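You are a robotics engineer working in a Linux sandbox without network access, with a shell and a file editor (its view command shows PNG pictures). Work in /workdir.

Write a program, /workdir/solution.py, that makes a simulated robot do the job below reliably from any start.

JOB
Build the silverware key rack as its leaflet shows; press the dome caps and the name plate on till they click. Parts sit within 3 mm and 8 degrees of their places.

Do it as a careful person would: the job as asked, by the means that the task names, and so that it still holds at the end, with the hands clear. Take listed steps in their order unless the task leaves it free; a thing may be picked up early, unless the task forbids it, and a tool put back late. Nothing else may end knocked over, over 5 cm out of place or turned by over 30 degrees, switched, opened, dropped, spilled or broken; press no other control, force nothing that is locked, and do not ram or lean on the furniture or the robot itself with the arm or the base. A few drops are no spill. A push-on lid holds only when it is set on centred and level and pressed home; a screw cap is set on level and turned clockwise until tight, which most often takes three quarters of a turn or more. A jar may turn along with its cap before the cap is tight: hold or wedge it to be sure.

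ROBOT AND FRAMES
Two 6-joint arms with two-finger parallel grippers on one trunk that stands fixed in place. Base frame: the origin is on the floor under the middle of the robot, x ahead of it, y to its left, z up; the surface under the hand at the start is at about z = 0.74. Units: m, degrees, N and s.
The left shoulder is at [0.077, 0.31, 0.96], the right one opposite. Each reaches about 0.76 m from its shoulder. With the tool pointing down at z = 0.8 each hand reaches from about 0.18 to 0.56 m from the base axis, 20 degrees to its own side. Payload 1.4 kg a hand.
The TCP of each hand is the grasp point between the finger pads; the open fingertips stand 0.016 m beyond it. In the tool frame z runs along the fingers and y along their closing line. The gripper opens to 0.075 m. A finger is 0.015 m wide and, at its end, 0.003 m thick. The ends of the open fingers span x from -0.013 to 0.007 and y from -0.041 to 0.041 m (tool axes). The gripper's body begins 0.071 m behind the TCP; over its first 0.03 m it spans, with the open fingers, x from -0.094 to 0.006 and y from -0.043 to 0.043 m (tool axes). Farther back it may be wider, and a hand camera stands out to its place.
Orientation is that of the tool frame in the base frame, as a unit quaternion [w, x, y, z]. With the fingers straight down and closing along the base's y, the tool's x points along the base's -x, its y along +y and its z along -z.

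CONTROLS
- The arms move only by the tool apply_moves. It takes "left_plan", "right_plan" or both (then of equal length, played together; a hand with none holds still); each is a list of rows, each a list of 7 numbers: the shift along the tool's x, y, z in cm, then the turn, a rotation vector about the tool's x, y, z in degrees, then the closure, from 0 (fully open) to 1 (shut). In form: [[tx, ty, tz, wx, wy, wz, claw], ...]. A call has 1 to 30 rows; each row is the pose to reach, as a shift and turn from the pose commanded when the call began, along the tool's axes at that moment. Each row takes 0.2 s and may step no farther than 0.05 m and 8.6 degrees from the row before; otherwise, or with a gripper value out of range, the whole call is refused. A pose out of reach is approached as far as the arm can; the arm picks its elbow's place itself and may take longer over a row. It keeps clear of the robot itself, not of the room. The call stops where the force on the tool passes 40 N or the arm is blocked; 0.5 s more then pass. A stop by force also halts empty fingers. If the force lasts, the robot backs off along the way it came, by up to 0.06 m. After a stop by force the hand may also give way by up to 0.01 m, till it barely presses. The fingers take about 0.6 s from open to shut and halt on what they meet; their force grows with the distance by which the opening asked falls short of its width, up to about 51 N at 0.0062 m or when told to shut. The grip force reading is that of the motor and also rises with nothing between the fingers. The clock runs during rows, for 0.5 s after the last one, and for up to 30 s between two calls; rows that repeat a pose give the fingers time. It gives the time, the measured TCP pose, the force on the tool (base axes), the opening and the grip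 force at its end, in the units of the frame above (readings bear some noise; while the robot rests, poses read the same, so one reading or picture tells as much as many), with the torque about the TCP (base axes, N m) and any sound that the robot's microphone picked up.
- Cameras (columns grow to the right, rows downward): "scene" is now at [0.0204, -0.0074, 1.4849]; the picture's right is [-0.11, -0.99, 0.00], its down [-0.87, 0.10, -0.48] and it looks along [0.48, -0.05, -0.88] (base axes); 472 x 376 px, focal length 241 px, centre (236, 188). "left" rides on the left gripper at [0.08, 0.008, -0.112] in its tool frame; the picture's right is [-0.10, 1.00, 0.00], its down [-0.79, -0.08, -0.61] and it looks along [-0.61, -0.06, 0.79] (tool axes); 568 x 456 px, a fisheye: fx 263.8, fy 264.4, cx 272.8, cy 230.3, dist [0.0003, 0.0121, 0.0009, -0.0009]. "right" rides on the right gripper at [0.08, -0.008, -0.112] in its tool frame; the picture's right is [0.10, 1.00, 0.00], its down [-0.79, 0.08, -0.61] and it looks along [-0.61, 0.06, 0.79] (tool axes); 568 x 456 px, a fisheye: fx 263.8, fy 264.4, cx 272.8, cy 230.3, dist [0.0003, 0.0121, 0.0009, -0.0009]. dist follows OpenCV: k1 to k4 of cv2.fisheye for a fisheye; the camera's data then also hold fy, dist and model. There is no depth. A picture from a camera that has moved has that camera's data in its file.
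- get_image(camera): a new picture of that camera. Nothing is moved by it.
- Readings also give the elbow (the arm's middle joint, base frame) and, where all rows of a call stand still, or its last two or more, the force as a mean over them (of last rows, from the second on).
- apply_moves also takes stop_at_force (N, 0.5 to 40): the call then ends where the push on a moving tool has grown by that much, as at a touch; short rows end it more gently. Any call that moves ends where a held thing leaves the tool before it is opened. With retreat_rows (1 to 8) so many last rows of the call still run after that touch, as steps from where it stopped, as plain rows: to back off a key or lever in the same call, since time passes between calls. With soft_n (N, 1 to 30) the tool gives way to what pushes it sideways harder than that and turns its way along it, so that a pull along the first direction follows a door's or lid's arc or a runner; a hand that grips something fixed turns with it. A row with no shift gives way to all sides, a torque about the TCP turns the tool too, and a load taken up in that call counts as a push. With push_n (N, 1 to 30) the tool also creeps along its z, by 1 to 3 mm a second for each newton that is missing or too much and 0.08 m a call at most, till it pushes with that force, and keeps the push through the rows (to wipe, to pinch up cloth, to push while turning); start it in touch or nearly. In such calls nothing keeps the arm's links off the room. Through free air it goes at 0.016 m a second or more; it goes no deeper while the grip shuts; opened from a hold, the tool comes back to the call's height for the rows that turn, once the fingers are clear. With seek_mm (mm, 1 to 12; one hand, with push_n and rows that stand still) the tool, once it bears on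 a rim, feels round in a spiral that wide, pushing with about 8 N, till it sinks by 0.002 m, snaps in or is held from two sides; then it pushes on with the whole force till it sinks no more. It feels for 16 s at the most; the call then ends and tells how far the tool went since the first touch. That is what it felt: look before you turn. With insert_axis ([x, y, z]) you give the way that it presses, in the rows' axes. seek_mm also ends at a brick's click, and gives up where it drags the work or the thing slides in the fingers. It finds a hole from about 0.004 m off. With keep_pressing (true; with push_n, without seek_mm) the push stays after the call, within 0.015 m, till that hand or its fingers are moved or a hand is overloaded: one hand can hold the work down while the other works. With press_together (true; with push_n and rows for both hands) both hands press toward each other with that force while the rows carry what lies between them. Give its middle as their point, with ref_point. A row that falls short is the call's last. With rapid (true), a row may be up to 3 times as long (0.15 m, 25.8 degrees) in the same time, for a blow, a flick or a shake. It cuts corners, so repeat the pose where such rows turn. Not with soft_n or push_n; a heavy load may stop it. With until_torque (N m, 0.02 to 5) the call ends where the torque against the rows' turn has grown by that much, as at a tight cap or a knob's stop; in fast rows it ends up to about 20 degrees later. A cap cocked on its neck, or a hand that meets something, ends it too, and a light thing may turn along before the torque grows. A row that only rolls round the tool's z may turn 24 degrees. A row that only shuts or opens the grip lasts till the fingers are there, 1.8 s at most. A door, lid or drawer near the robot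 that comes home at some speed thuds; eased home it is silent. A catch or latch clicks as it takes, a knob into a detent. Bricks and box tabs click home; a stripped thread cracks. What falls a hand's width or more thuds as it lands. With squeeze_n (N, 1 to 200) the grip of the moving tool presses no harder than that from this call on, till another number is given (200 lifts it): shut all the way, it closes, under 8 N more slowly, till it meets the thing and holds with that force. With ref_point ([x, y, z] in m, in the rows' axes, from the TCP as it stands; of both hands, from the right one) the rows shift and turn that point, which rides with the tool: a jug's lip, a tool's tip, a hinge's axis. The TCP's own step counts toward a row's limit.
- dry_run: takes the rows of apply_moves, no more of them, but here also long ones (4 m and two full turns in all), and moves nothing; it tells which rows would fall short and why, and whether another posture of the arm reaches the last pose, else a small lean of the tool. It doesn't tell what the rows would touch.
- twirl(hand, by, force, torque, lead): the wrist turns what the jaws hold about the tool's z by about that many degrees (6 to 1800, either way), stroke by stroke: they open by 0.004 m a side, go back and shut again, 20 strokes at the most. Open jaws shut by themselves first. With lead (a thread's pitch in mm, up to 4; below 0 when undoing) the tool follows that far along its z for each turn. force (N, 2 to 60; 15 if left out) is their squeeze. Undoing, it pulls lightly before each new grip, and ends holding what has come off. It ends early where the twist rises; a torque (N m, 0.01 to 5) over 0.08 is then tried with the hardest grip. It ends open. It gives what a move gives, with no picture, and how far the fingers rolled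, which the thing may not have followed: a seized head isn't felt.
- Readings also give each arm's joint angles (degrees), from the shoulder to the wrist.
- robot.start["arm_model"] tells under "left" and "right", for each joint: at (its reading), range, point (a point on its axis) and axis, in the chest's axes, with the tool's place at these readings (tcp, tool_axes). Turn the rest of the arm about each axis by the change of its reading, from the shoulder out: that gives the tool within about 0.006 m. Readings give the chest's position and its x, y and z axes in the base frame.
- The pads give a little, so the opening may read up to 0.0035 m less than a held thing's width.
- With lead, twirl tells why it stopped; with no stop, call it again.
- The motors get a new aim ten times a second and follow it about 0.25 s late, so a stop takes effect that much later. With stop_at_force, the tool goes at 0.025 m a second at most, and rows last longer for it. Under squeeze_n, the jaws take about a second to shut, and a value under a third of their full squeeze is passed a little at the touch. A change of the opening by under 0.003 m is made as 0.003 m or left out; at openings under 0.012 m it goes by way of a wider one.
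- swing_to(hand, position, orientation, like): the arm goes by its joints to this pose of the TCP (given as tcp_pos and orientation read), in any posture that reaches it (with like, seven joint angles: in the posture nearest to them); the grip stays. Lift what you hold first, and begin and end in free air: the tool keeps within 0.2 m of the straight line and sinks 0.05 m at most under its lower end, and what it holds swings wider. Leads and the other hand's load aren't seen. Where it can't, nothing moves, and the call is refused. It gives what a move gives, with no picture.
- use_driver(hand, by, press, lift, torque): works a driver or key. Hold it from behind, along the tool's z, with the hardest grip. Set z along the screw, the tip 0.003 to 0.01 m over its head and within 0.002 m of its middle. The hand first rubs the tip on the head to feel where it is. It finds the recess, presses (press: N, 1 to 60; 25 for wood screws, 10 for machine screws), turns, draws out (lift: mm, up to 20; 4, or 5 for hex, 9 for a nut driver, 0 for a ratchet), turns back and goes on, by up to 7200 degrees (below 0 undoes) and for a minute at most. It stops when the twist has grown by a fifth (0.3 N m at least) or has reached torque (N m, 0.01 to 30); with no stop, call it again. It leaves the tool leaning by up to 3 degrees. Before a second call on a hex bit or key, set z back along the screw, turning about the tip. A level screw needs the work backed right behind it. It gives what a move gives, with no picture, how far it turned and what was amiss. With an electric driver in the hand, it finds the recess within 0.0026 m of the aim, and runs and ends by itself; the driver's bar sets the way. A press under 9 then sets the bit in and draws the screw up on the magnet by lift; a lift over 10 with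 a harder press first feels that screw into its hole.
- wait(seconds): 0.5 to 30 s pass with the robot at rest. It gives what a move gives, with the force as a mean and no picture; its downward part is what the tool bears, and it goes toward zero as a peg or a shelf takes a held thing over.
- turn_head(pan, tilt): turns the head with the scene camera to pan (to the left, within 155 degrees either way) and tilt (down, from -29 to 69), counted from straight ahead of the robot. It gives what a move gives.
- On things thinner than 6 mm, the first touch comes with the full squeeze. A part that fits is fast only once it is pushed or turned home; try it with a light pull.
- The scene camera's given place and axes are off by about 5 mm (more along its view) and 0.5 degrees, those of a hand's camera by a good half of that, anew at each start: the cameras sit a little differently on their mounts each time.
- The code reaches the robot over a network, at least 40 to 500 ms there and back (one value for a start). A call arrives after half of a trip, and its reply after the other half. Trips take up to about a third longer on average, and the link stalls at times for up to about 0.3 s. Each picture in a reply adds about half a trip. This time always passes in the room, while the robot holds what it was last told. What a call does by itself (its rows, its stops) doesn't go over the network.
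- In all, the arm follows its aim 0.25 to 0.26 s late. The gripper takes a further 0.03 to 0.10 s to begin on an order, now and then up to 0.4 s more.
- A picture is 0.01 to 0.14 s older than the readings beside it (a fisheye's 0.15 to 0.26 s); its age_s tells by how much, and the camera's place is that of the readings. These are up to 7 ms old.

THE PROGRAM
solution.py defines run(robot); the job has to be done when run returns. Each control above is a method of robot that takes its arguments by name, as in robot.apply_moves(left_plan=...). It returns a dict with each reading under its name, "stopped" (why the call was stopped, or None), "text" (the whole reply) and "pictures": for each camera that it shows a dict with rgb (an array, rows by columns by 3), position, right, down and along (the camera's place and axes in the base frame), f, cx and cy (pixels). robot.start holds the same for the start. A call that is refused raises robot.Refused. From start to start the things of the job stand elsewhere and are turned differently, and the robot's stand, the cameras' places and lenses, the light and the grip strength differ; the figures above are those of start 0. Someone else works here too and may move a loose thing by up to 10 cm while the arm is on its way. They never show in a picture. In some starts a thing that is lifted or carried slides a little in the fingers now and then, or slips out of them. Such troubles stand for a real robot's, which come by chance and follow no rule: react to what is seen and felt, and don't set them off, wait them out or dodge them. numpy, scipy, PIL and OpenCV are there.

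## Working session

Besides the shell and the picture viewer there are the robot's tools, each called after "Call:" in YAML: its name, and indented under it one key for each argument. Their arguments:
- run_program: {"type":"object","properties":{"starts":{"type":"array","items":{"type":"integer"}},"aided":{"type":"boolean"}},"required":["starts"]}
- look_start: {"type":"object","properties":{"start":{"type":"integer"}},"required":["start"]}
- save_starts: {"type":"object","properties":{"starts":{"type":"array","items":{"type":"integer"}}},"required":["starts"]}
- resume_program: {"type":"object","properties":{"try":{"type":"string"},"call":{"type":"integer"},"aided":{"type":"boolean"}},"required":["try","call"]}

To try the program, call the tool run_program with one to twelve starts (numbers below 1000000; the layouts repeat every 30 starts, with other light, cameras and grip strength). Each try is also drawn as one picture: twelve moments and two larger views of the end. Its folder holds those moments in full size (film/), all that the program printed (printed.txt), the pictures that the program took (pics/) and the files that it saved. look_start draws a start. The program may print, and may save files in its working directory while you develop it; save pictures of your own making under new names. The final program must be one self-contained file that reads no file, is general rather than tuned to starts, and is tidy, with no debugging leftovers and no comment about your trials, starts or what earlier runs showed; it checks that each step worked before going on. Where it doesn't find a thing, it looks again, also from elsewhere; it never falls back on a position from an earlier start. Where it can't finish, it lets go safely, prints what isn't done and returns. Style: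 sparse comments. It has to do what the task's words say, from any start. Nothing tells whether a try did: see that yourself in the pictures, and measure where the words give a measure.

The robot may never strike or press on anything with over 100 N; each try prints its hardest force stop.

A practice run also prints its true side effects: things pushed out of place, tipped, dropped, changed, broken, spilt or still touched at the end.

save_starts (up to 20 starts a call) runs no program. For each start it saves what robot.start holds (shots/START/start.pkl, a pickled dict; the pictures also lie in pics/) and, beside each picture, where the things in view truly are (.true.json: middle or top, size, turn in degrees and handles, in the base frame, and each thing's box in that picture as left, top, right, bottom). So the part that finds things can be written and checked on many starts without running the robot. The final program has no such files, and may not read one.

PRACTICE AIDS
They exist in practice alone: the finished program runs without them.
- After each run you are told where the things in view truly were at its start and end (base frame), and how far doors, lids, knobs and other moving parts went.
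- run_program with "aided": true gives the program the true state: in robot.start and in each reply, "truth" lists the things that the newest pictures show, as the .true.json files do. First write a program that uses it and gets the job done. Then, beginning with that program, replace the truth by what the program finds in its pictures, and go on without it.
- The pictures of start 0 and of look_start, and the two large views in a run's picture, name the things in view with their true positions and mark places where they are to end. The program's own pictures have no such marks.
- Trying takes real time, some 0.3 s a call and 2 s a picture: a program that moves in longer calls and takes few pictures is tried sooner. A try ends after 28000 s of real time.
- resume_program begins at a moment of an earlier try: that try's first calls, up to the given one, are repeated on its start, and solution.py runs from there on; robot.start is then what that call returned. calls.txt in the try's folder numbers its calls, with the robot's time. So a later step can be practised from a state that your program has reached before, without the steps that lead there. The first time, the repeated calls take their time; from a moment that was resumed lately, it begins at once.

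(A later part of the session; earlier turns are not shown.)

View /tmp/a.png

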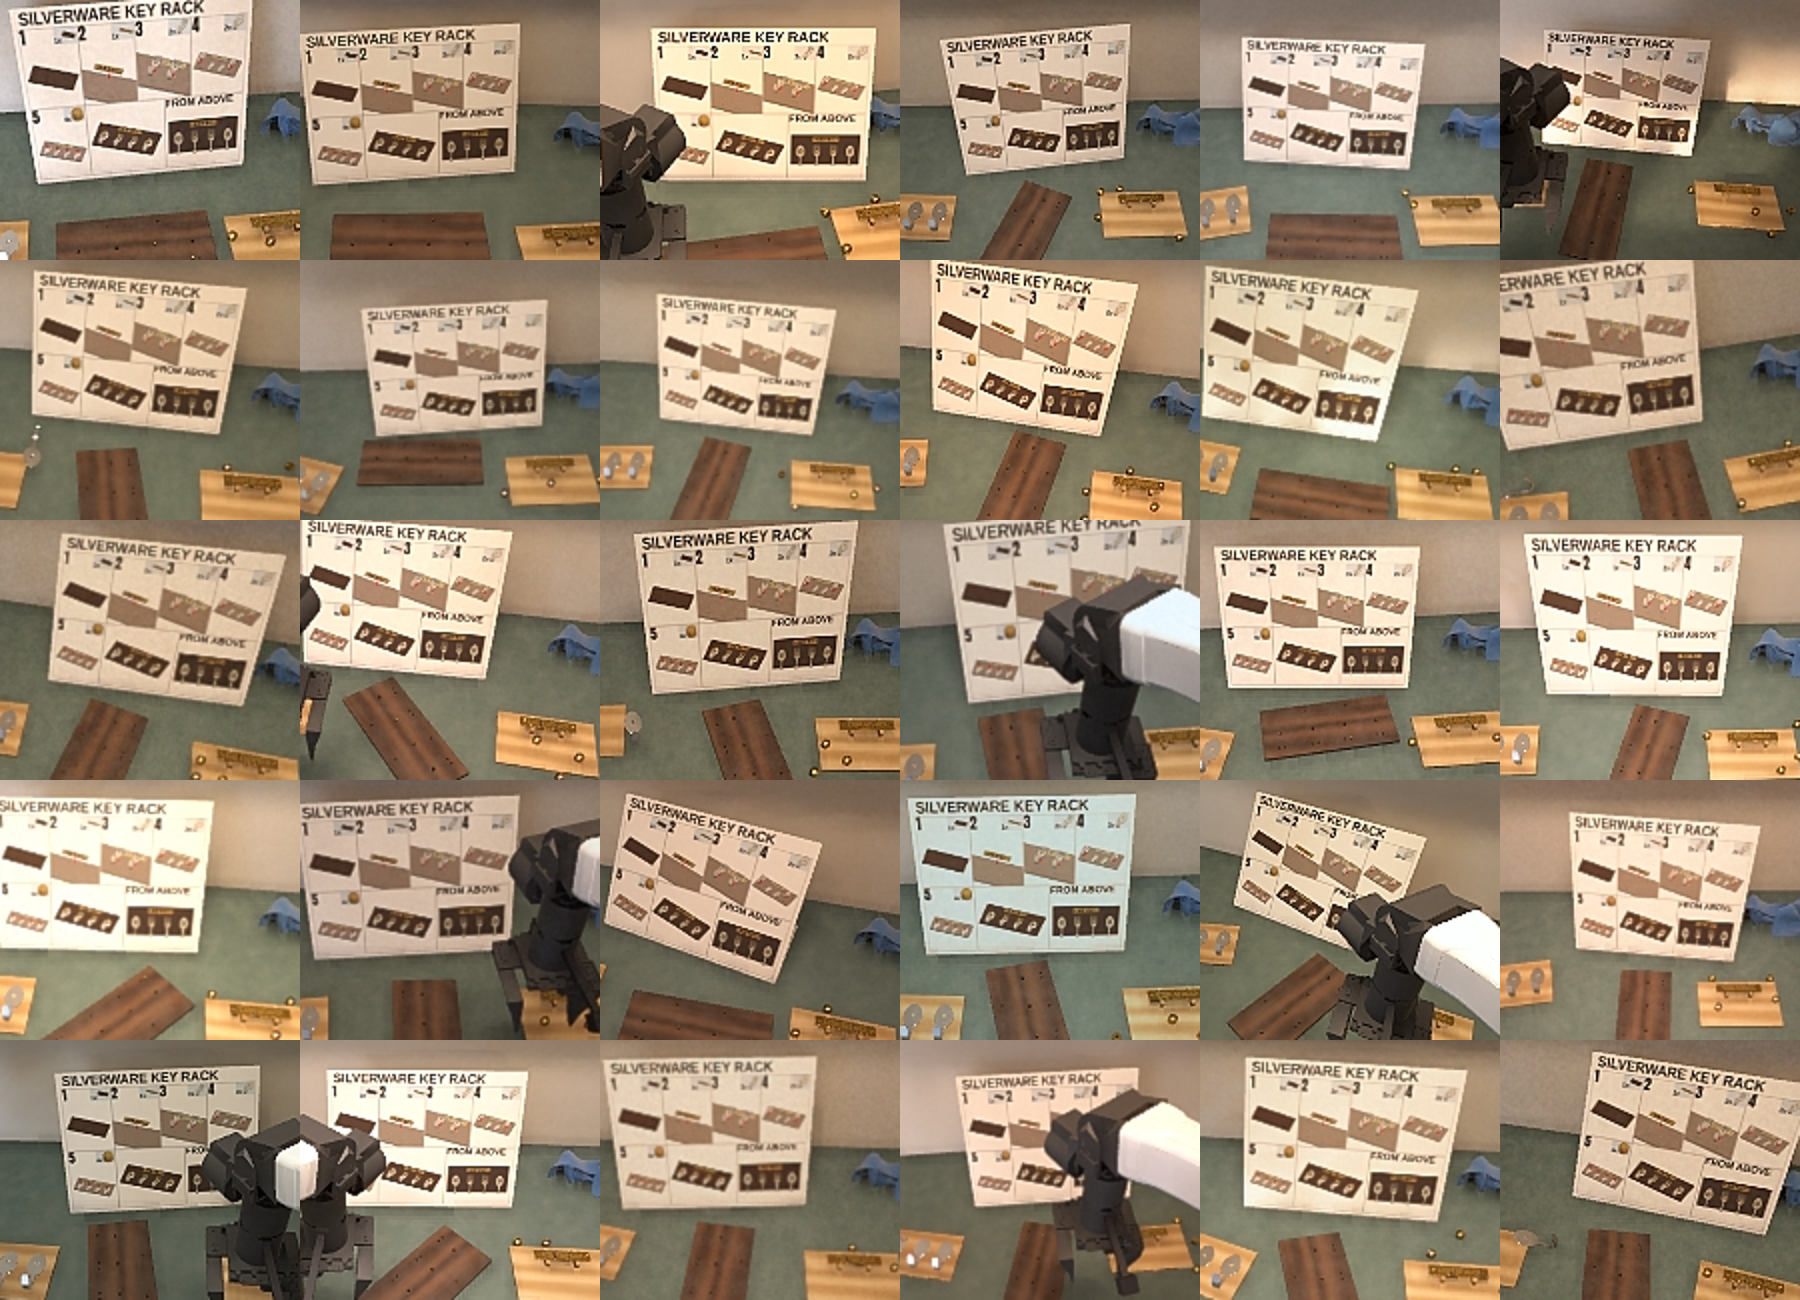

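```bash
cd /workdir/dev; cat > v0.py <<'EOF'
import numpy as np, cv2, json, pickle
from scipy.spatial.transform import Rotation as Rot
from scipy.ndimage import map_coordinates, gaussian_filter
def T_(R=np.eye(3),p=(0,0,0)):
    T=np.eye(4);T[:3,:3]=R;T[:3,3]=p;return T
def rz(d): return Rot.from_euler('z',d,degrees=True).as_matrix()
def ap(T,P): return np.asarray(P)@T[:3,:3].T+T[:3,3]
def twist(x): return T_(Rot.from_rotvec(x[3:]).as_matrix(),x[:3])
inv=np.linalg.inv
class View:
    def __init__(s,pic):
        s.rgb=pic['rgb'].astype(np.float32); s.f=np.array([pic['f'],pic.get('fy',pic['f'])]); s.c=np.array([pic['cx'],pic['cy']])-0.5
        s.k=pic.get('dist'); R=Rot.from_matrix(np.array([pic['right'],pic['down'],pic['along']]).T).as_matrix()
        s.T=T_(R,pic['position']); s.T0=s.T.copy()
    def px(s,P):
        P=np.asarray(P)
        if s.k is None: return P[...,:2]/P[...,2:]*s.f+s.c
        r=np.hypot(P[...,0],P[...,1])+1e-12; t=np.arctan2(r,P[...,2]); t2=t*t; k=s.k
        return P[...,:2]*(t*(1+t2*(k[0]+t2*(k[1]+t2*(k[2]+t2*k[3]))))/r)[...,None]*s.f+s.c
    def proj(s,P): return s.px(ap(inv(s.T),P))
    def ray(s,uv):
        m=(np.asarray(uv,float)-s.c)/s.f
        if s.k is None: d=np.concatenate([m,np.ones_like(m[...,:1])],-1); return d/np.linalg.norm(d,axis=-1,keepdims=True)
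        r=np.linalg.norm(m,axis=-1)+1e-12;t=r.copy();k=s.k
        for _ in range(6):
            t2=t*t;t=r/(1+t2*(k[0]+t2*(k[1]+t2*(k[2]+t2*k[3]))))
        return np.concatenate([m*(np.sin(t)/r)[...,None],np.cos(t)[...,None]],-1)
    def at(s,img,uv):
        sh=uv.shape[:-1]; m=uv.reshape(-1,uv.shape[-2],2).astype(np.float32)
        return cv2.remap(img,m[...,0],m[...,1],cv2.INTER_CUBIC,borderMode=cv2.BORDER_REPLICATE).reshape(sh+img.shape[2:])
def box_edges(size,eye,step=0.004):
    a,b,h=size[0]/2,size[1]/2,size[2]
    C=np.array([[a,-b,0],[a,b,0],[-a,b,0],[-a,-b,0.]])
    P=[];D=[]
    for i in range(4):
        p,q=C[i],C[(i+1)%4];L=np.linalg.norm(q-p);d=(q-p)/L;n=np.array([d[1],-d[0],0])
        t=np.arange(step,L-step/2,step)
        z=-h if (eye-p)@n>0 else 0
        P.append(p+t[:,None]*d+[0,0,z]);D.append(np.tile(d,(len(t),1)))
    return np.vstack(P),np.vstack(D)
def fit_box(v,Tw,size,mask):
    Tc=inv(v.T)@Tw
    g=cv2.GaussianBlur(v.rgb,(0,0),0.8)+4
    A=np.log(g[...,0]/g[...,1]).astype(np.float32)
    for L,sig in [(36,12),(30,8),(20,5),(10,3),(5,1.5),(3,0.7),(3,0.5),(3,.5)]:
        P,D=box_edges(size,inv(Tc)[:3,3])
        u=v.px(ap(Tc,P));t=v.px(ap(Tc,P+1e-4*D))-u;t/=np.linalg.norm(t,axis=1)[:,None];n=np.c_[-t[:,1],t[:,0]]
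        s=np.arange(-L-3,L+3.01,0.5)
        U=u[:,None]+s[None,:,None]*n[:,None]
        a=v.at(A,U); m=v.at(mask,U)>0.5
        a=np.clip(a,-0.05,0.2)
        sc=(a[:,:-12]-a[:,12:]+a[:,3:-9]-a[:,9:-3]+a[:,5:-7]-a[:,7:-5])*(m[:,:-12]&m[:,12:]); ss=s[6:-6]
        j=(sc*np.exp(-0.5*(ss/L)**2)).argmax(1); ok=sc[np.arange(len(j)),j]>0.25; d=ss[j]
        if L<=5:
            s2=np.arange(-3,3.01,0.25); c=v.at(v.rgb,u[:,None]+(d[:,None]+s2)[...,None]*n[:,None])
            dc=c[:,:4].mean(1)-c[:,-4:].mean(1); pr=np.einsum('nsc,nc->ns',c,dc); gr=np.maximum(pr[:,:-1]-pr[:,1:],0)**2+1e-9
            d=d+(gr*(s2[1:]-0.125)).sum(1)/gr.sum(1)
        tgt=(u*n).sum(1)+d
        for it in range(4):
            r=tgt-(v.px(ap(Tc,P))*n).sum(1)
            J=np.stack([((v.px(ap(Tc@twist(np.eye(6)[k]*1e-5),P))-v.px(ap(Tc,P)))*n).sum(1)/1e-5 for k in range(6)],1)
            w=ok/(1+(r/sig)**2)**2
            x=np.linalg.solve(J.T@(J*w[:,None])+np.diag([1e4]*3+[3e2]*3)*sig**2,J.T@(w*r))
            Tc=Tc@twist(x)
    v.T=Tw@inv(Tc)
    good=w>0.3
    return good.sum(),np.sqrt((r[good]**2).mean()),u[good]
def hand_mask(v,hand):
    m=np.zeros(v.rgb.shape[:2],np.uint8);cv2.circle(m,(int(v.c[0]),int(v.c[1])),290,1,-1)
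    poly={'left':[(203,198),(212,205),(214,340),(336,335),(328,190),(338,188),(420,270),(445,320),(380,456),(170,456),(110,310),(140,265)],
          'right':[(204,188),(213,195),(205,330),(330,345),(336,200),(346,200),(410,275),(432,325),(380,456),(150,456),(95,305),(125,262)]}[hand]
    cv2.fillPoly(m,[np.array(poly)],0)
    return m.astype(np.float32)
SIZES={'plank':(0.29,0.13,0.018),'hook board':(0.25,0.13,0.008),'trim board':(0.2,0.13,0.008)}
def boardT(truth,name):
    t=[x for x in truth if x['name'].endswith(name)][0]
    return T_(rz(t['yaw']),[t['centre'][0],t['centre'][1],0.74+SIZES[name][2]])
EOF
cat > t1.py <<'EOF'
from v0 import *
log=pickle.load(open('../runs/004_start0/log.pkl','rb'))
truth=json.load(open('../shots/0/pics/000_scene.true.json'))['things']
names=['hook board']*6+['plank']*2+[None]+['trim board']*5+['plank']*3
V=[]
for r,nm in zip(log,names):
    h=list(r['pictures'])[0]; v=View(r['pictures'][h]); V.append(v)
    if nm is None: continue
    n,e,u=fit_box(v,boardT(truth,nm),SIZES[nm],hand_mask(v,h))
    off=np.array([0.08,0.008 if h=='left' else -0.008,-0.112]);Rm=np.array([[-.1 if h=='left' else .1,1,0],[-.79,-.08 if h=='left' else .08,-.61],[-.61,-.06 if h=='left' else .06,.79]]).T
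    M=T_(Rot.from_matrix(Rm).as_matrix(),off); A=v.T@inv(M);B=v.T0@inv(M)
    print(h,nm,n,round(e,2),'tcp read',B[:3,3].round(3),'err mm',((A-B)[:3,3]*1e3).round(1),'deg',Rot.from_matrix(A[:3,:3]@B[:3,:3].T).as_rotvec(degrees=True).round(1))
pickle.dump(V,open('V.pkl','wb'))
EOF
python3 t1.py
```

```text
left hook board 134 0.18 tcp read [0.499 0.246 0.898] err mm [-11.3   8.2   3.2] deg [-0.1 -2.6 -3.7]
left hook board 132 0.19 tcp read [0.525 0.23  0.829] err mm [-4.9 10.1 22.6] deg [-0.3 -4.3  0. ]
left hook board 131 0.13 tcp read [0.523 0.222 0.798] err mm [-23.6   8.2  -0.3] deg [ 1.1  3.  -0.4]
left hook board 131 0.18 tcp read [0.527 0.283 0.798] err mm [ -6.2 -12.8   4.6] deg [ 0.5 -1.5 -2.4]
left hook board 133 0.14 tcp read [0.495 0.25  0.818] err mm [-22.4   6.5  -3.9] deg [1.2 3.  0.2]
left hook board 127 0.17 tcp read [0.5   0.25  0.832] err mm [-0.6  2.6  9.9] deg [ 3.4 -6.1 -8.2]
left plank 163 0.13 tcp read [0.53  0.04  0.856] err mm [-4.2 -8.3 18. ] deg [-4.2 -4.3  5.6]
left plank 139 0.12 tcp read [ 0.527 -0.001  0.806] err mm [-16.4  23.3  14.2] deg [2.6 2.5 0. ]
right trim board 128 0.19 tcp read [ 0.501 -0.348  0.9  ] err mm [-6.1  0.6 -8.9] deg [1.3 2.2 2.5]
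right trim board 120 0.15 tcp read [ 0.523 -0.35   0.796] err mm [-8.3  2.6 12.7] deg [0.6 2.9 0.1]
right trim board 43 0.09 tcp read [ 0.504 -0.348  0.787] err mm [  7.5  12.  -16.3] deg [-1.9  6.4  0.4]
right trim board 72 0.2 tcp read [ 0.447 -0.36   0.802] err mm [30.7  2.3 -1.4] deg [-2.4 -4.2 -0.4]
right trim board 42 0.2 tcp read [ 0.424 -0.357  0.78 ] err mm [-19.5   5.4  -8. ] deg [ 1.7 12.7  0.8]
right plank 120 0.21 tcp read [ 0.522 -0.094  0.886] err mm [ 3.2 -2.1  8.4] deg [ 1.3 -3.6  0.9]
right plank 136 0.18 tcp read [ 0.514 -0.12   0.801] err mm [-12.4  -4.7  13.9] deg [-1.5  1.6  0.1]
right plank 132 0.18 tcp read [ 0.484 -0.127  0.784] err mm [-26.6 -15.7 -12.1] deg [-2.7  4.9  0.4]
```

```bash
cd /workdir/dev; cat > t2.py <<'EOF'
from v0 import *
V=pickle.load(open('V.pkl','rb'))
def ortho(v,T,xr,yr,res):
    X,Y=np.meshgrid(np.arange(*xr,res),np.arange(yr[1],yr[0],-res))
    u=v.proj(ap(T,np.stack([X,Y,0*X],-1))).astype(np.float32)
    return cv2.remap(v.rgb,u[...,0],u[...,1],cv2.INTER_CUBIC)
def grid(im,xr,yr,res,st=0.01):
    im=np.clip(im,0,255).astype(np.uint8).copy()
    for x in np.arange(np.ceil(xr[0]/st)*st,xr[1],st):
        for y in np.arange(np.ceil(yr[0]/st)*st,yr[1],st):
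            cv2.drawMarker(im,(int(round((x-xr[0])/res)),int(round((yr[1]-y)/res))),(255,0,0) if abs(x)<1e-6 or abs(y)<1e-6 else (0,0,255),cv2.MARKER_CROSS,7)
    return im
if __name__=='__main__':
    ims=[]
    for i,c,yaw in [(1,(0.536,0.371),104),(3,(0.536,0.371),104),(1,(0.545,0.277),-92),(5,(0.545,0.277),-92),(1,(0.539,0.217),-92),(5,(0.539,0.217),-92)]:
        xr=(-0.025,0.025);yr=(-0.06,0.06)
        ims.append(grid(ortho(V[i],T_(rz(yaw),[*c,0.7505]),xr,yr,1/6000),xr,yr,1/6000))
    cv2.imwrite('/tmp/a.png',np.hstack(ims)[...,::-1])
EOF
python3 t2.py
```

```text
(no output)
```

View /tmp/a.png

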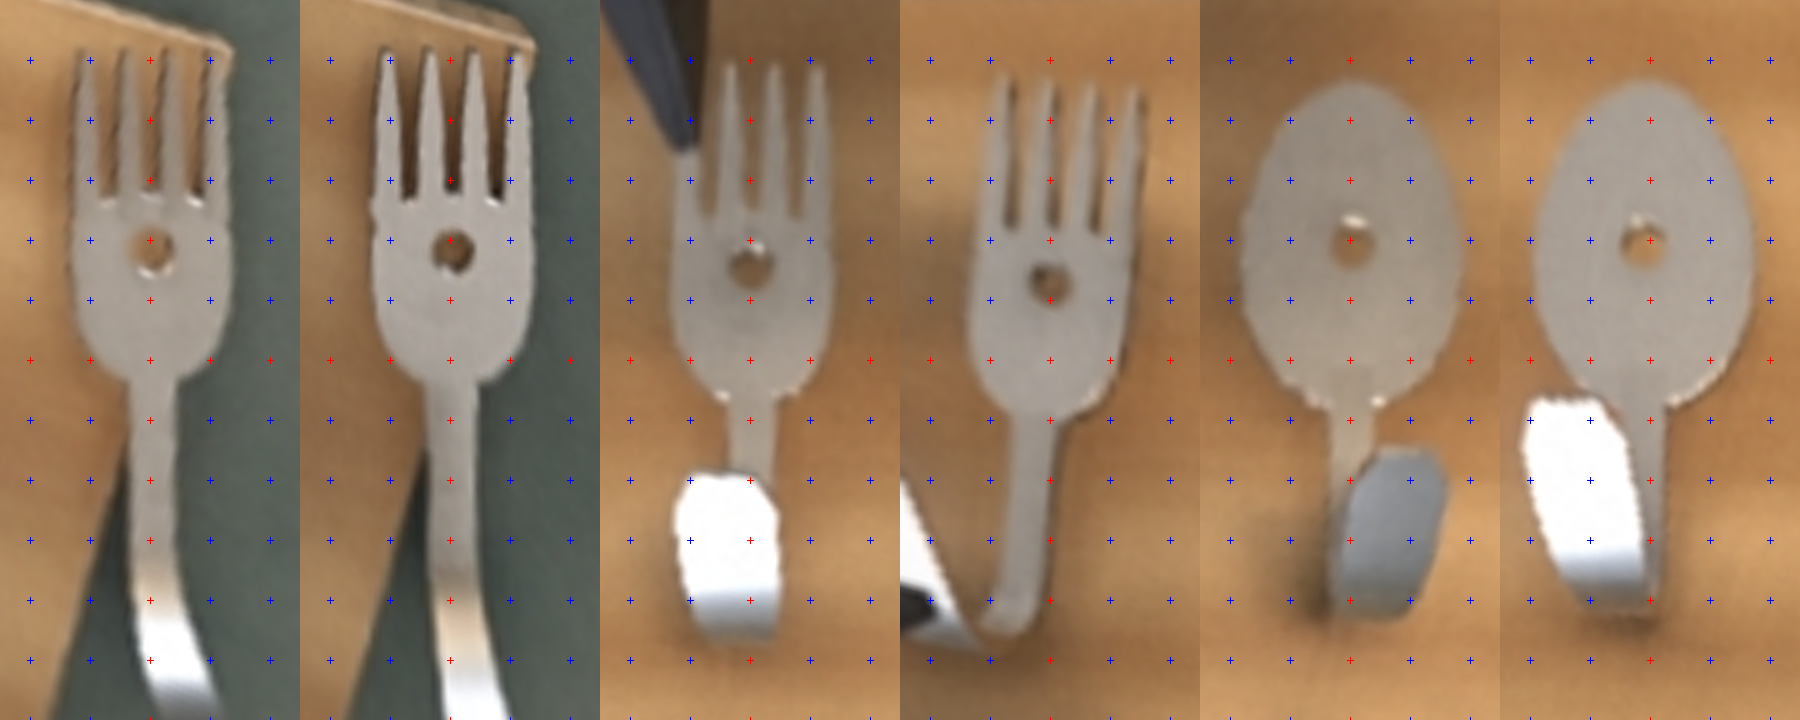

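```bash
cd /workdir && cat > solution.py <<'EOF'
import numpy as np, os, pickle, time
from scipy.spatial.transform import Rotation as Rot
D=np.diag([-1.,1,-1])
def quat(R):
    x,y,z,w=Rot.from_matrix(R).as_quat(); return [w,x,y,z]
def pose(hand,p,lean,roll=0,side=0):
    sy=0.3 if hand=='left' else -0.3
    az=np.arctan2(p[1]-sy,p[0]-0.06)
    return Rot.from_euler('z',az).as_matrix()@Rot.from_euler('yx',[-lean,side],degrees=True).as_matrix()@Rot.from_euler('z',roll,degrees=True).as_matrix()@D
def run(robot):
    log=[]
    def snap(h,tag,pic=True):
        r=robot.wait(seconds=0.6)
        if pic: r.update({k:v for k,v in robot.get_image(camera=h).items() if k!='text'})
        r['tag']=tag; r['hand']=h; log.append(r)
    def go(h,p,lean,roll=0,side=0,tag='go'):
        try:
            r=robot.swing_to(hand=h,position=list(p),orientation=quat(pose(h,p,lean,roll,side)))
        except robot.Refused as e:
            print('refused',p,lean,roll,e); return
        snap(h,(tag,p,lean,roll,side))
    def mv(h,row,pic=True,n=1):
        r=robot.apply_moves(**{h+'_plan':[row]*n}); r.pop('pictures'); r['tag']=('mvret',row); r['hand']=h; log.append(r)
        snap(h,('mv',row),pic)
    h='left'
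    for p,l,r,s in [([0.5,0.25,0.88],0,0,0),([0.5,0.25,0.85],0,90,0),([0.5,0.25,0.85],0,-90,0),([0.5,0.25,0.84],30,0,0),([0.50,0.11,0.84],0,90,0),([0.50,0.10,0.83],10,-90,35),([0.50,0.10,0.83],10,-90,0),([0.51,0.22,0.84],10,90,-30),([0.51,0.25,0.84],10,-90,30),([0.52,0.29,0.84],10,90,-30)]:
        go(h,p,l,r,s,'hook')
    go(h,[0.33,0.3,0.9],0,0,0,'free')
    for c in (0.3,0.6,0.75,0.85,1,0): mv(h,[0,0,0,0,0,0,c],n=5)
    h='right'
    for p,l,r,s in [([0.42,-0.1,0.9],0,0,0),([0.42,-0.1,0.83],0,0,0),([0.42,-0.1,0.83],0,90,0),([0.42,-0.1,0.83],0,-90,0),([0.42,-0.1,0.83],30,0,0),([0.48,-0.05,0.81],20,0,0),([0.48,-0.05,0.81],20,60,0),([0.48,-0.05,0.81],20,-60,0),([0.48,-0.12,0.81],0,0,0),([0.48,-0.12,0.81],0,110,0),([0.48,-0.12,0.81],0,-110,0),([0.48,-0.12,0.81],40,0,0),([0.44,-0.1,0.81],0,0,0)]:
        go(h,p,l,r,s,'plank')
    for ax in range(3):
        for d in [0.2]*5+[-0.2]*8+[0.2]*3:
            row=[0]*7;row[ax]=d;mv(h,row)
    go(h,[0.46,-0.38,0.85],0,0,0,'trim')
    go(h,[0.47,-0.43,0.79],0,0,0,'trim')
    go(h,[0.44,-0.43,0.79],30,0,0,'trim')
    go(h,[0.5,-0.35,0.82],10,90,0,'trim')
    go(h,[0.5,-0.35,0.82],10,-90,0,'trim')
    go(h,[0.33,-0.3,0.9],0,0,0,'free')
    for c in (0.3,0.6,0.75,0.85,1,0): mv(h,[0,0,0,0,0,0,c],n=5)
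    pickle.dump(log,open('log.pkl','wb'))
EOF
```

```text
(no output)
```

Call:
run_program:
  starts: [4,10]
  aided: true

```text
start 4: the program ran to its end; ended at 268 s after 270 calls; force stops 0; side effects: none; picture: runs/005_start4/film.png
truly, at the start (base frame, m): key rack plank middle [0.465, -0.063, 0.749], turned -93.0 degrees; spoon hook middle [0.535, 0.223, 0.769], turned -81.0 degrees; fork hook middle [0.453, 0.376, 0.768], turned 73.0 degrees; fork hook middle [0.529, 0.282, 0.769], turned -81.0 degrees; spoon hook middle [0.545, 0.164, 0.769], turned -81.0 degrees; dome cap middle [0.546, -0.463, 0.747], turned 107.0 degrees; dome cap middle [0.548, -0.254, 0.755], turned 94.0 degrees; dome cap middle [0.589, -0.244, 0.747], turned -153.0 degrees; dome cap middle [0.417, -0.432, 0.747], turned -58.0 degrees; name plate middle [0.545, -0.35, 0.762], turned -90.0 degrees; trim board middle [0.51, -0.35, 0.75], turned -90.0 degrees; hook board middle [0.534, 0.253, 0.744], turned -81.0 degrees
truly, at the end (base frame, m): key rack plank middle [0.465, -0.063, 0.749], turned -93.0 degrees; spoon hook middle [0.535, 0.223, 0.769], turned -81.0 degrees; fork hook middle [0.453, 0.376, 0.768], turned 73.0 degrees; fork hook middle [0.529, 0.282, 0.769], turned -81.0 degrees; spoon hook middle [0.545, 0.164, 0.769], turned -81.0 degrees; dome cap middle [0.546, -0.463, 0.747], turned 107.0 degrees; dome cap middle [0.548, -0.254, 0.755], turned 94.0 degrees; dome cap middle [0.589, -0.244, 0.747], turned -153.0 degrees; dome cap middle [0.417, -0.432, 0.747], turned -58.0 degrees; name plate middle [0.545, -0.35, 0.762], turned -90.0 degrees; trim board middle [0.51, -0.35, 0.75], turned -90.0 degrees; hook board middle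 [0.534, 0.253, 0.744], turned -81.0 degrees

start 10: the program ran to its end; ended at 210 s after 270 calls; force stops 0; side effects: none; picture: runs/005_start10/film.png
truly, at the start (base frame, m): key rack plank middle [0.465, -0.085, 0.749], turned -93.0 degrees; spoon hook middle [0.533, 0.208, 0.769], turned -97.0 degrees; fork hook middle [0.549, 0.327, 0.769], turned -96.0 degrees; fork hook middle [0.543, 0.267, 0.769], turned -96.0 degrees; spoon hook middle [0.526, 0.148, 0.769], turned -96.0 degrees; dome cap middle [0.588, -0.384, 0.747], turned 22.0 degrees; dome cap middle [0.414, -0.27, 0.747], turned 123.0 degrees; dome cap middle [0.584, -0.428, 0.751], turned 53.0 degrees; dome cap middle [0.58, -0.24, 0.747], turned 38.0 degrees; name plate middle [0.545, -0.35, 0.762], turned -90.0 degrees; trim board middle [0.51, -0.35, 0.75], turned -90.0 degrees; hook board middle [0.54, 0.237, 0.744], turned -96.0 degrees
truly, at the end (base frame, m): key rack plank middle [0.465, -0.085, 0.749], turned -93.0 degrees; spoon hook middle [0.533, 0.208, 0.769], turned -97.0 degrees; fork hook middle [0.549, 0.327, 0.769], turned -96.0 degrees; fork hook middle [0.543, 0.267, 0.769], turned -96.0 degrees; spoon hook middle [0.526, 0.148, 0.769], turned -96.0 degrees; dome cap middle [0.588, -0.384, 0.747], turned 22.0 degrees; dome cap middle [0.414, -0.27, 0.747], turned 123.0 degrees; dome cap middle [0.584, -0.428, 0.751], turned 53.0 degrees; dome cap middle [0.58, -0.24, 0.747], turned 38.0 degrees; name plate middle [0.545, -0.35, 0.762], turned -90.0 degrees; trim board middle [0.51, -0.35, 0.75], turned -90.0 degrees; hook board middle [0.54, 0.237, 0.744], turned -96.0 degrees
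```

```bash
cd /workdir/dev; cat > t3.py <<'EOF'
from v0 import *
import sys
np.set_printoptions(suppress=True,linewidth=200)
def qT(r,h):
    w,x,y,z=r[h+'_orientation'];return T_(Rot.from_quat([x,y,z,w]).as_matrix(),r[h+'_tcp_pos'])
st=int(sys.argv[1])
log=pickle.load(open(f'../runs/005_start{st}/log.pkl','rb'))
truth=json.load(open(f'../shots/{st}/pics/000_scene.true.json'))['things']
nm=None;V=[]
for i,r in enumerate(log):
    tag=r['tag'];h=r['hand']
    if tag[0]=='mvret': last=r; continue
    if tag[0]!='mv': nm={'hook':'hook board','plank':'plank','trim':'trim board','free':None}[tag[0]]
    v=View(r['pictures'][h]);v.r=r;v.nm=nm;V.append(v)
    if nm is None: continue
    B=qT(r,h);M=inv(B)@v.T0
    n,e,u=fit_box(v,boardT(truth,nm),SIZES[nm],hand_mask(v,h))
    A=v.T@inv(M)
    print(len(V)-1,str(tag[1:]).replace(' ','').ljust(30),n,round(e,2),(B[:3,3]*1e3).round(1),'err',((A-B)[:3,3]*1e3).round(1),Rot.from_matrix(A[:3,:3]@B[:3,:3].T).as_rotvec(degrees=True).round(1),r[h+'_wrist_force'], (np.array(r[h+'_tcp_pos'])-last[h+'_tcp_pos']).round(4)*1e3 if tag[0]=='mv' else '')
pickle.dump(V,open(f'V{st}.pkl','wb'))
EOF
python3 t3.py 4
```

```text
0 ([0.5,0.25,0.88],0,0,0)        149 0.15 [499.3 248.4 881.8] err [-5.2 -1.6 -2.4] [-1.6 -5.5 -2.1] [-1.8, -0.5, 0.0] 
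1 ([0.5,0.25,0.85],0,90,0)       144 0.15 [496.5 248.9 840.6] err [-5.4 -5.3  5.5] [-1.7 -4.7 -2.1] [4.0, -0.4, -0.9] 
2 ([0.5,0.25,0.85],0,-90,0)      128 0.13 [496.8 251.4 840.5] err [ 0.7 -0.8  3.3] [-2.2 -4.1 -1.7] [3.9, -0.4, -1.3] 
3 ([0.5,0.25,0.84],30,0,0)       146 0.16 [498.3 248.7 832.3] err [-6.7 -1.8  8.6] [-0.4 -4.6 -2.6] [6.0, -0.2, -1.5] 
4 ([0.5,0.11,0.84],0,90,0)       86 0.13 [498.9 108.  846.7] err [ 13.1 -29.7  27.6] [0.9 6.3 1.7] [-8.9, 2.9, -0.1] 
5 ([0.5,0.1,0.83],10,-90,35)     142 0.1 [501.6  95.8 839.9] err [-7.2 -6.9  0.8] [-2.7 -1.8 -1.7] [-0.2, -1.5, 3.3] 
6 ([0.5,0.1,0.83],10,-90,0)      79 0.09 [500.7 103.3 827.2] err [-1.  -4.1  6.1] [-3.3 -3.5 -1.9] [5.2, -2.4, -0.2] 
7 ([0.51,0.22,0.84],10,90,-30)   113 0.12 [516.4 223.6 846.3] err [-7.4  0.7 11.1] [-0.6 -5.6 -1.7] [0.6, 1.1, 1.3] 
8 ([0.51,0.25,0.84],10,-90,30)   128 0.12 [512.1 246.6 843. ] err [-4.2 -3.9  3.2] [-2.3 -2.7 -1.9] [0.2, -1.1, 0.6] 
9 ([0.52,0.29,0.84],10,90,-30)   156 0.14 [519.1 292.7 843.7] err [-7.7  0.7  9.9] [ 0.2 -6.  -1.8] [-7.5, -2.1, 1.5] 
17 ([0.42,-0.1,0.9],0,0,0)        169 0.14 [419.3 -98.8 904.1] err [-1.4 -1.7  9.7] [-1.8 -1.1  7.5] [-8.7, -3.7, -1.6] 
18 ([0.42,-0.1,0.83],0,0,0)       157 0.1 [418.9 -98.3 833.8] err [ 1.4 -2.4 13.2] [-1.7  0.8  7.6] [0.4, 0.1, 0.5] 
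19 ([0.42,-0.1,0.83],0,90,0)      137 0.13 [ 418.  -100.7  823.2] err [6.6 2.3 8.6] [-1.2  1.3  7.3] [5.3, 4.0, -1.8] 
20 ([0.42,-0.1,0.83],0,-90,0)     137 0.14 [416.6 -99.5 821.8] err [-10.3  -0.2   6.5] [-2.2 -1.   7.6] [4.5, 2.3, -1.6] 
21 ([0.42,-0.1,0.83],30,0,0)      175 0.14 [ 417.8 -100.3  822.9] err [-5.5 -5.3  5.5] [-5.  -3.   6.1] [5.9, 2.9, -1.6] 
22 ([0.48,-0.05,0.81],20,0,0)     146 0.12 [480.5 -51.  814.9] err [ 3.3 -6.9  6.8] [-4.  -0.9  6.5] [-7.3, -3.6, 0.0] 
23 ([0.48,-0.05,0.81],20,60,0)    107 0.15 [475.  -50.5 798.1] err [ 5.1 -1.3  7.2] [-3.6 -0.3  7.1] [5.2, 4.4, -1.7] 
24 ([0.48,-0.05,0.81],20,-60,0)   132 0.17 [477.  -53.9 797.1] err [-6.7 -5.5  4.5] [-4.5 -1.4  6.7] [7.5, 3.2, -2.3] 
25 ([0.48,-0.12,0.81],0,0,0)      162 0.14 [ 480.7 -117.4  816.8] err [ 2.5 -2.9  9.8] [-1.6  0.4  7.4] [-10.2, -3.8, 0.7] 
26 ([0.48,-0.12,0.81],0,110,0)    128 0.18 [ 476.4 -121.1  799.7] err [7.4 3.5 8.1] [-0.9  2.5  7.2] [5.0, 3.3, -1.0] 
27 ([0.48,-0.12,0.81],0,-110,0)   112 0.15 [ 475.6 -119.1  799.7] err [-6.8  2.1  7.8] [-1.5  1.5  7.7] [6.1, 1.8, -1.5] 
28 ([0.48,-0.12,0.81],40,0,0)     150 0.15 [ 476.4 -120.6  799.7] err [-3.1 -5.1  5.4] [-5.9 -2.   5.2] [6.3, 2.3, -1.3] 
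29 ([0.44,-0.1,0.81],0,0,0)       159 0.15 [ 440.4 -100.2  814.3] err [ 2.7 -4.8  9.9] [-1.7 -0.3  7.2] [-8.1, -3.8, -0.6] 
30 ([0.2,0,0,0,0,0,0],)           165 0.15 [440.7 -99.9 814.3] err [ 2.3 -5.1  9.8] [-1.7 -0.3  7.2] [-2.4, -1.4, 1.4] [0. 0. 0.]
31 ([0.2,0,0,0,0,0,0],)           160 0.15 [ 439.5 -100.5  813.2] err [ 1.7 -4.9  9.5] [-1.8 -0.3  7.2] [2.5, 1.1, 0.8] [-0.1 -0.1 -0.1]
32 ([0.2,0,0,0,0,0,0],)           154 0.15 [ 433.6 -103.3  809.1] err [ 1.2 -4.9  9.5] [-1.7 -0.3  7.2] [3.9, 2.2, 0.8] [-2.1 -0.8 -1.7]
33 ([0.2,0,0,0,0,0,0],)           155 0.16 [ 431.4 -104.2  806.4] err [ 1.2 -5.3  9.3] [-1.6 -0.3  7.2] [6.3, 3.0, 0.5] [0.4 0.3 0. ]
34 ([0.2,0,0,0,0,0,0],)           157 0.14 [ 429.2 -105.7  804. ] err [ 1.1 -5.1  9.3] [-1.6 -0.2  7.2] [6.1, 3.3, -1.6] [ 0.3  0.2 -0.1]
35 ([-0.2,0,0,0,0,0,0],)          151 0.16 [ 429.  -105.8  804. ] err [ 1.3 -5.   9.4] [-1.6 -0.3  7.3] [2.1, 1.1, -1.3] [0.  0.1 0. ]
36 ([-0.2,0,0,0,0,0,0],)          157 0.15 [ 429.6 -105.1  804.7] err [ 1.5 -4.6  9.3] [-1.5 -0.4  7.3] [-3.2, -2.0, -1.0] [0.2 0.1 0.1]
37 ([-0.2,0,0,0,0,0,0],)          159 0.15 [ 434.3 -102.6  808.1] err [ 2.1 -4.6  9.6] [-1.7 -0.4  7.2] [-3.5, -1.9, -0.3] [0.1 0.  0.1]
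38 ([-0.2,0,0,0,0,0,0],)          160 0.15 [ 438.1 -100.6  811.9] err [ 2.5 -4.4  9.8] [-1.7 -0.3  7.2] [-5.4, -3.3, 0.6] [-0.4 -0.2  0.1]
39 ([-0.2,0,0,0,0,0,0],)          162 0.15 [ 439.1 -100.1  813.2] err [ 2.1 -4.6  9.7] [-1.7 -0.4  7.2] [-6.2, -3.6, 0.1] [-0.1  0.   0. ]
40 ([-0.2,0,0,0,0,0,0],)          165 0.15 [441.8 -98.4 815.7] err [ 3.  -4.8 10. ] [-1.8 -0.3  7.2] [-8.4, -3.9, 0.3] [-0.1  0.  -0.5]
41 ([-0.2,0,0,0,0,0,0],)          165 0.15 [443.7 -97.6 816.3] err [ 2.9 -4.5 10. ] [-1.7 -0.3  7.2] [-7.4, -3.7, 0.0] [-0.5 -0.3  0.2]
42 ([-0.2,0,0,0,0,0,0],)          167 0.15 [445.8 -96.5 816.7] err [ 3.3 -4.8 10. ] [-1.7 -0.1  7.2] [-7.9, -5.7, 0.4] [-0.3 -0.2  0. ]
43 ([0.2,0,0,0,0,0,0],)           167 0.14 [446.2 -96.2 816.6] err [ 2.6 -5.1  9.8] [-1.8 -0.1  7.2] [-0.8, -1.0, 0.9] [ 0.   0.  -0.1]
44 ([0.2,0,0,0,0,0,0],)           164 0.14 [444.3 -97.1 815.2] err [ 2.5 -5.   9.5] [-1.8  0.   7.2] [2.7, 1.5, 1.2] [-0.8 -0.5 -0.8]
45 ([0.2,0,0,0,0,0,0],)           165 0.15 [440.4 -99.  812.2] err [ 2.2 -5.   9.5] [-1.7 -0.   7.2] [2.9, 0.8, 0.9] [-0.1  0.   0. ]
46 ([0,0.2,0,0,0,0,0],)           164 0.15 [439.9 -98.6 812. ] err [ 2.5 -5.3  9.5] [-1.8 -0.   7.2] [2.7, 1.3, 0.5] [-0.1  0.   0. ]
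47 ([0,0.2,0,0,0,0,0],)           161 0.15 [439.  -97.7 811.8] err [ 2.1 -5.4  9.5] [-1.7 -0.1  7.2] [4.1, 1.3, 0.9] [-0.2  0.2  0. ]
48 ([0,0.2,0,0,0,0,0],)           164 0.16 [437.9 -95.8 811.8] err [ 2.2 -5.6  9.5] [-1.7 -0.1  7.3] [3.9, 2.2, 0.2] [-0.2  0.2  0. ]
49 ([0,0.2,0,0,0,0,0],)           165 0.16 [436.4 -94.9 811. ] err [ 2.1 -5.7  9.4] [-1.7 -0.1  7.3] [4.3, 1.3, 0.7] [-0.1  0.1 -0.1]
50 ([0,0.2,0,0,0,0,0],)           160 0.15 [435.5 -93.1 811.1] err [ 2.2 -5.2  9.7] [-1.8 -0.1  7.2] [2.5, 0.4, 0.7] [-0.3  0.5  0. ]
51 ([0,-0.2,0,0,0,0,0],)          160 0.14 [435.6 -93.4 810.9] err [ 1.8 -5.1  9.6] [-1.7 -0.1  7.3] [1.1, 0.7, 0.5] [ 0.  -0.1 -0.1]
52 ([0,-0.2,0,0,0,0,0],)          157 0.15 [436.  -94.2 811. ] err [ 1.4 -4.3  9.5] [-1.7 -0.2  7.4] [1.8, 0.7, 0.4] [-0.1  0.   0. ]
53 ([0,-0.2,0,0,0,0,0],)          160 0.16 [436.1 -94.9 811. ] err [ 1.2 -3.8  9.4] [-1.7 -0.1  7.5] [1.5, 1.5, 0.6] [-0.2 -0.2  0. ]
54 ([0,-0.2,0,0,0,0,0],)          158 0.15 [436.7 -95.6 810.7] err [ 0.7 -3.1  9.6] [-1.7 -0.2  7.5] [2.1, 2.7, 0.9] [ 0.1 -0.1 -0.1]
55 ([0,-0.2,0,0,0,0,0],)          162 0.16 [437.3 -97.4 810.7] err [ 0.9 -2.9  9.7] [-1.7 -0.2  7.5] [-0.3, 1.1, -0.3] [ 0.1 -0.1  0. ]
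56 ([0,-0.2,0,0,0,0,0],)          161 0.16 [438.5 -99.2 810.6] err [ 0.7 -3.1  9.7] [-1.6 -0.2  7.5] [1.8, 1.6, 0.9] [ 0.1 -0.1 -0.1]
57 ([0,-0.2,0,0,0,0,0],)          162 0.15 [ 439.1 -100.7  810.7] err [ 0.9 -3.   9.5] [-1.7 -0.1  7.5] [2.3, 2.9, 0.4] [ 0.2 -0.4  0. ]
58 ([0,-0.2,0,0,0,0,0],)          158 0.15 [ 440.2 -102.7  810.4] err [ 0.6 -3.   9.5] [-1.6 -0.1  7.5] [0.6, 0.8, 0.8] [ 0.1 -0.1  0. ]
59 ([0,0.2,0,0,0,0,0],)           162 0.16 [ 440.1 -102.5  810.3] err [ 0.8 -3.5  9.6] [-1.6 -0.1  7.5] [0.9, 0.0, 0.0] [ 0.   0.  -0.1]
60 ([0,0.2,0,0,0,0,0],)           159 0.16 [ 439.5 -101.5  810.6] err [ 1.7 -4.6  9.5] [-1.7 -0.1  7.3] [0.7, 1.0, 0.0] [ 0.  -0.1  0. ]
61 ([0,0.2,0,0,0,0,0],)           161 0.16 [ 439.1 -100.9  810.3] err [ 2.1 -5.1  9.6] [-1.7 -0.   7.3] [0.6, 1.1, 0.6] [-0.1  0.1  0. ]
62 ([0,0,0.2,0,0,0,0],)           162 0.15 [ 439.9 -100.1  809.9] err [ 2.2 -5.1  9.6] [-1.7  0.   7.2] [2.3, 0.8, 0.7] [ 0.2  0.2 -0.1]
63 ([0,0,0.2,0,0,0,0],)           165 0.16 [441.  -99.4 809.5] err [ 2.  -5.5  9.6] [-1.8 -0.2  7.3] [1.5, 1.3, 1.9] [-0.1  0.1 -0.1]
64 ([0,0,0.2,0,0,0,0],)           163 0.16 [441.8 -98.8 808.9] err [ 2.3 -5.3 10.1] [-1.8 -0.1  7.2] [1.9, 0.7, 2.0] [ 0.   0.1 -0.2]
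65 ([0,0,0.2,0,0,0,0],)           163 0.15 [441.9 -99.4 807.4] err [ 2.2 -5.   9.9] [-1.8 -0.1  7.3] [1.8, 1.1, 1.0] [-0.1  0.1 -0.2]
66 ([0,0,0.2,0,0,0,0],)           164 0.15 [442.3 -98.7 806.5] err [ 2.2 -5.3  9.9] [-1.8 -0.1  7.3] [2.7, 0.2, 2.0] [ 0.1  0.1 -0.2]
67 ([0,0,-0.2,0,0,0,0],)          164 0.16 [441.6 -99.1 806.3] err [ 2.3 -5.2  9.6] [-1.8 -0.1  7.2] [0.6, 0.4, 0.4] [-0.2  0.   0. ]
68 ([0,0,-0.2,0,0,0,0],)          164 0.14 [441.4 -99.1 806.3] err [ 2.4 -5.2  9.3] [-1.7 -0.2  7.2] [-0.3, -0.8, 0.3] [ 0.   0.  -0.1]
69 ([0,0,-0.2,0,0,0,0],)          161 0.14 [441.2 -99.4 806.4] err [ 2.6 -4.9  9.1] [-1.7 -0.3  7.3] [-1.8, -1.0, 0.5] [0.  0.1 0.1]
70 ([0,0,-0.2,0,0,0,0],)          163 0.15 [440.8 -99.8 806.7] err [ 2.7 -4.5  9.3] [-1.7 -0.2  7.3] [-2.3, -0.9, -0.9] [0.  0.  0.1]
71 ([0,0,-0.2,0,0,0,0],)          163 0.16 [440.  -99.7 807.1] err [ 2.7 -4.9  9.1] [-1.7 -0.3  7.3] [-1.3, -0.8, -0.7] [-0.5  0.1  0.1]
72 ([0,0,-0.2,0,0,0,0],)          156 0.15 [ 438.5 -100.5  807.5] err [ 2.7 -4.5  9.2] [-1.6 -0.3  7.3] [-2.1, -0.2, -0.8] [-0.1 -0.1  0.1]
73 ([0,0,-0.2,0,0,0,0],)          158 0.15 [ 438.6 -100.7  807.9] err [ 2.6 -4.3  9.1] [-1.6 -0.2  7.3] [-0.9, 0.4, -1.5] [0.  0.  0.1]
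74 ([0,0,-0.2,0,0,0,0],)          158 0.16 [ 437.  -101.4  809.2] err [ 2.8 -4.6  9.2] [-1.5 -0.2  7.3] [-3.3, -2.1, -1.7] [ 0.  -0.1  0.5]
75 ([0,0,0.2,0,0,0,0],)           157 0.15 [ 437.6 -101.3  809.2] err [ 2.3 -4.5  9.2] [-1.6 -0.1  7.3] [-1.3, -1.0, -0.8] [0.1 0.1 0. ]
76 ([0,0,0.2,0,0,0,0],)           158 0.16 [ 437.8 -100.9  809.1] err [ 2.1 -4.7  9.5] [-1.6 -0.1  7.3] [0.0, -0.1, -0.9] [0.  0.1 0. ]
77 ([0,0,0.2,0,0,0,0],)           160 0.15 [ 438.  -100.8  809. ] err [ 1.9 -4.8  9.6] [-1.7 -0.1  7.3] [0.5, 0.5, -0.5] [0. 0. 0.]
78 ([0.46,-0.38,0.85],0,0,0)      111 0.19 [ 461.1 -381.5  842.5] err [-5.5  2.2  3.1] [-1.1 -0.1  7.5] [3.6, -0.9, 0.2] 
79 ([0.47,-0.43,0.79],0,0,0)      104 0.19 [ 463.  -430.6  790.2] err [-5.9  1.3  3. ] [-0.2  0.   7.6] [-5.4, 2.3, 0.5] 
80 ([0.44,-0.43,0.79],30,0,0)     99 0.15 [ 437.4 -426.2  782.3] err [-4.4  4.6 -1.2] [-3.3  2.2  6.7] [4.7, -1.2, -2.3] 
81 ([0.5,-0.35,0.82],10,90,0)     125 0.15 [ 500.8 -347.   824.6] err [4.2 6.3 3.4] [-1.5  1.2  7.7] [-4.9, -0.3, 1.3] 
82 ([0.5,-0.35,0.82],10,-90,0)    120 0.14 [ 501.2 -351.2  824.8] err [-6.6  8.1  0.4] [-1.7  2.   7.7] [-3.6, 0.8, 0.5] 
```

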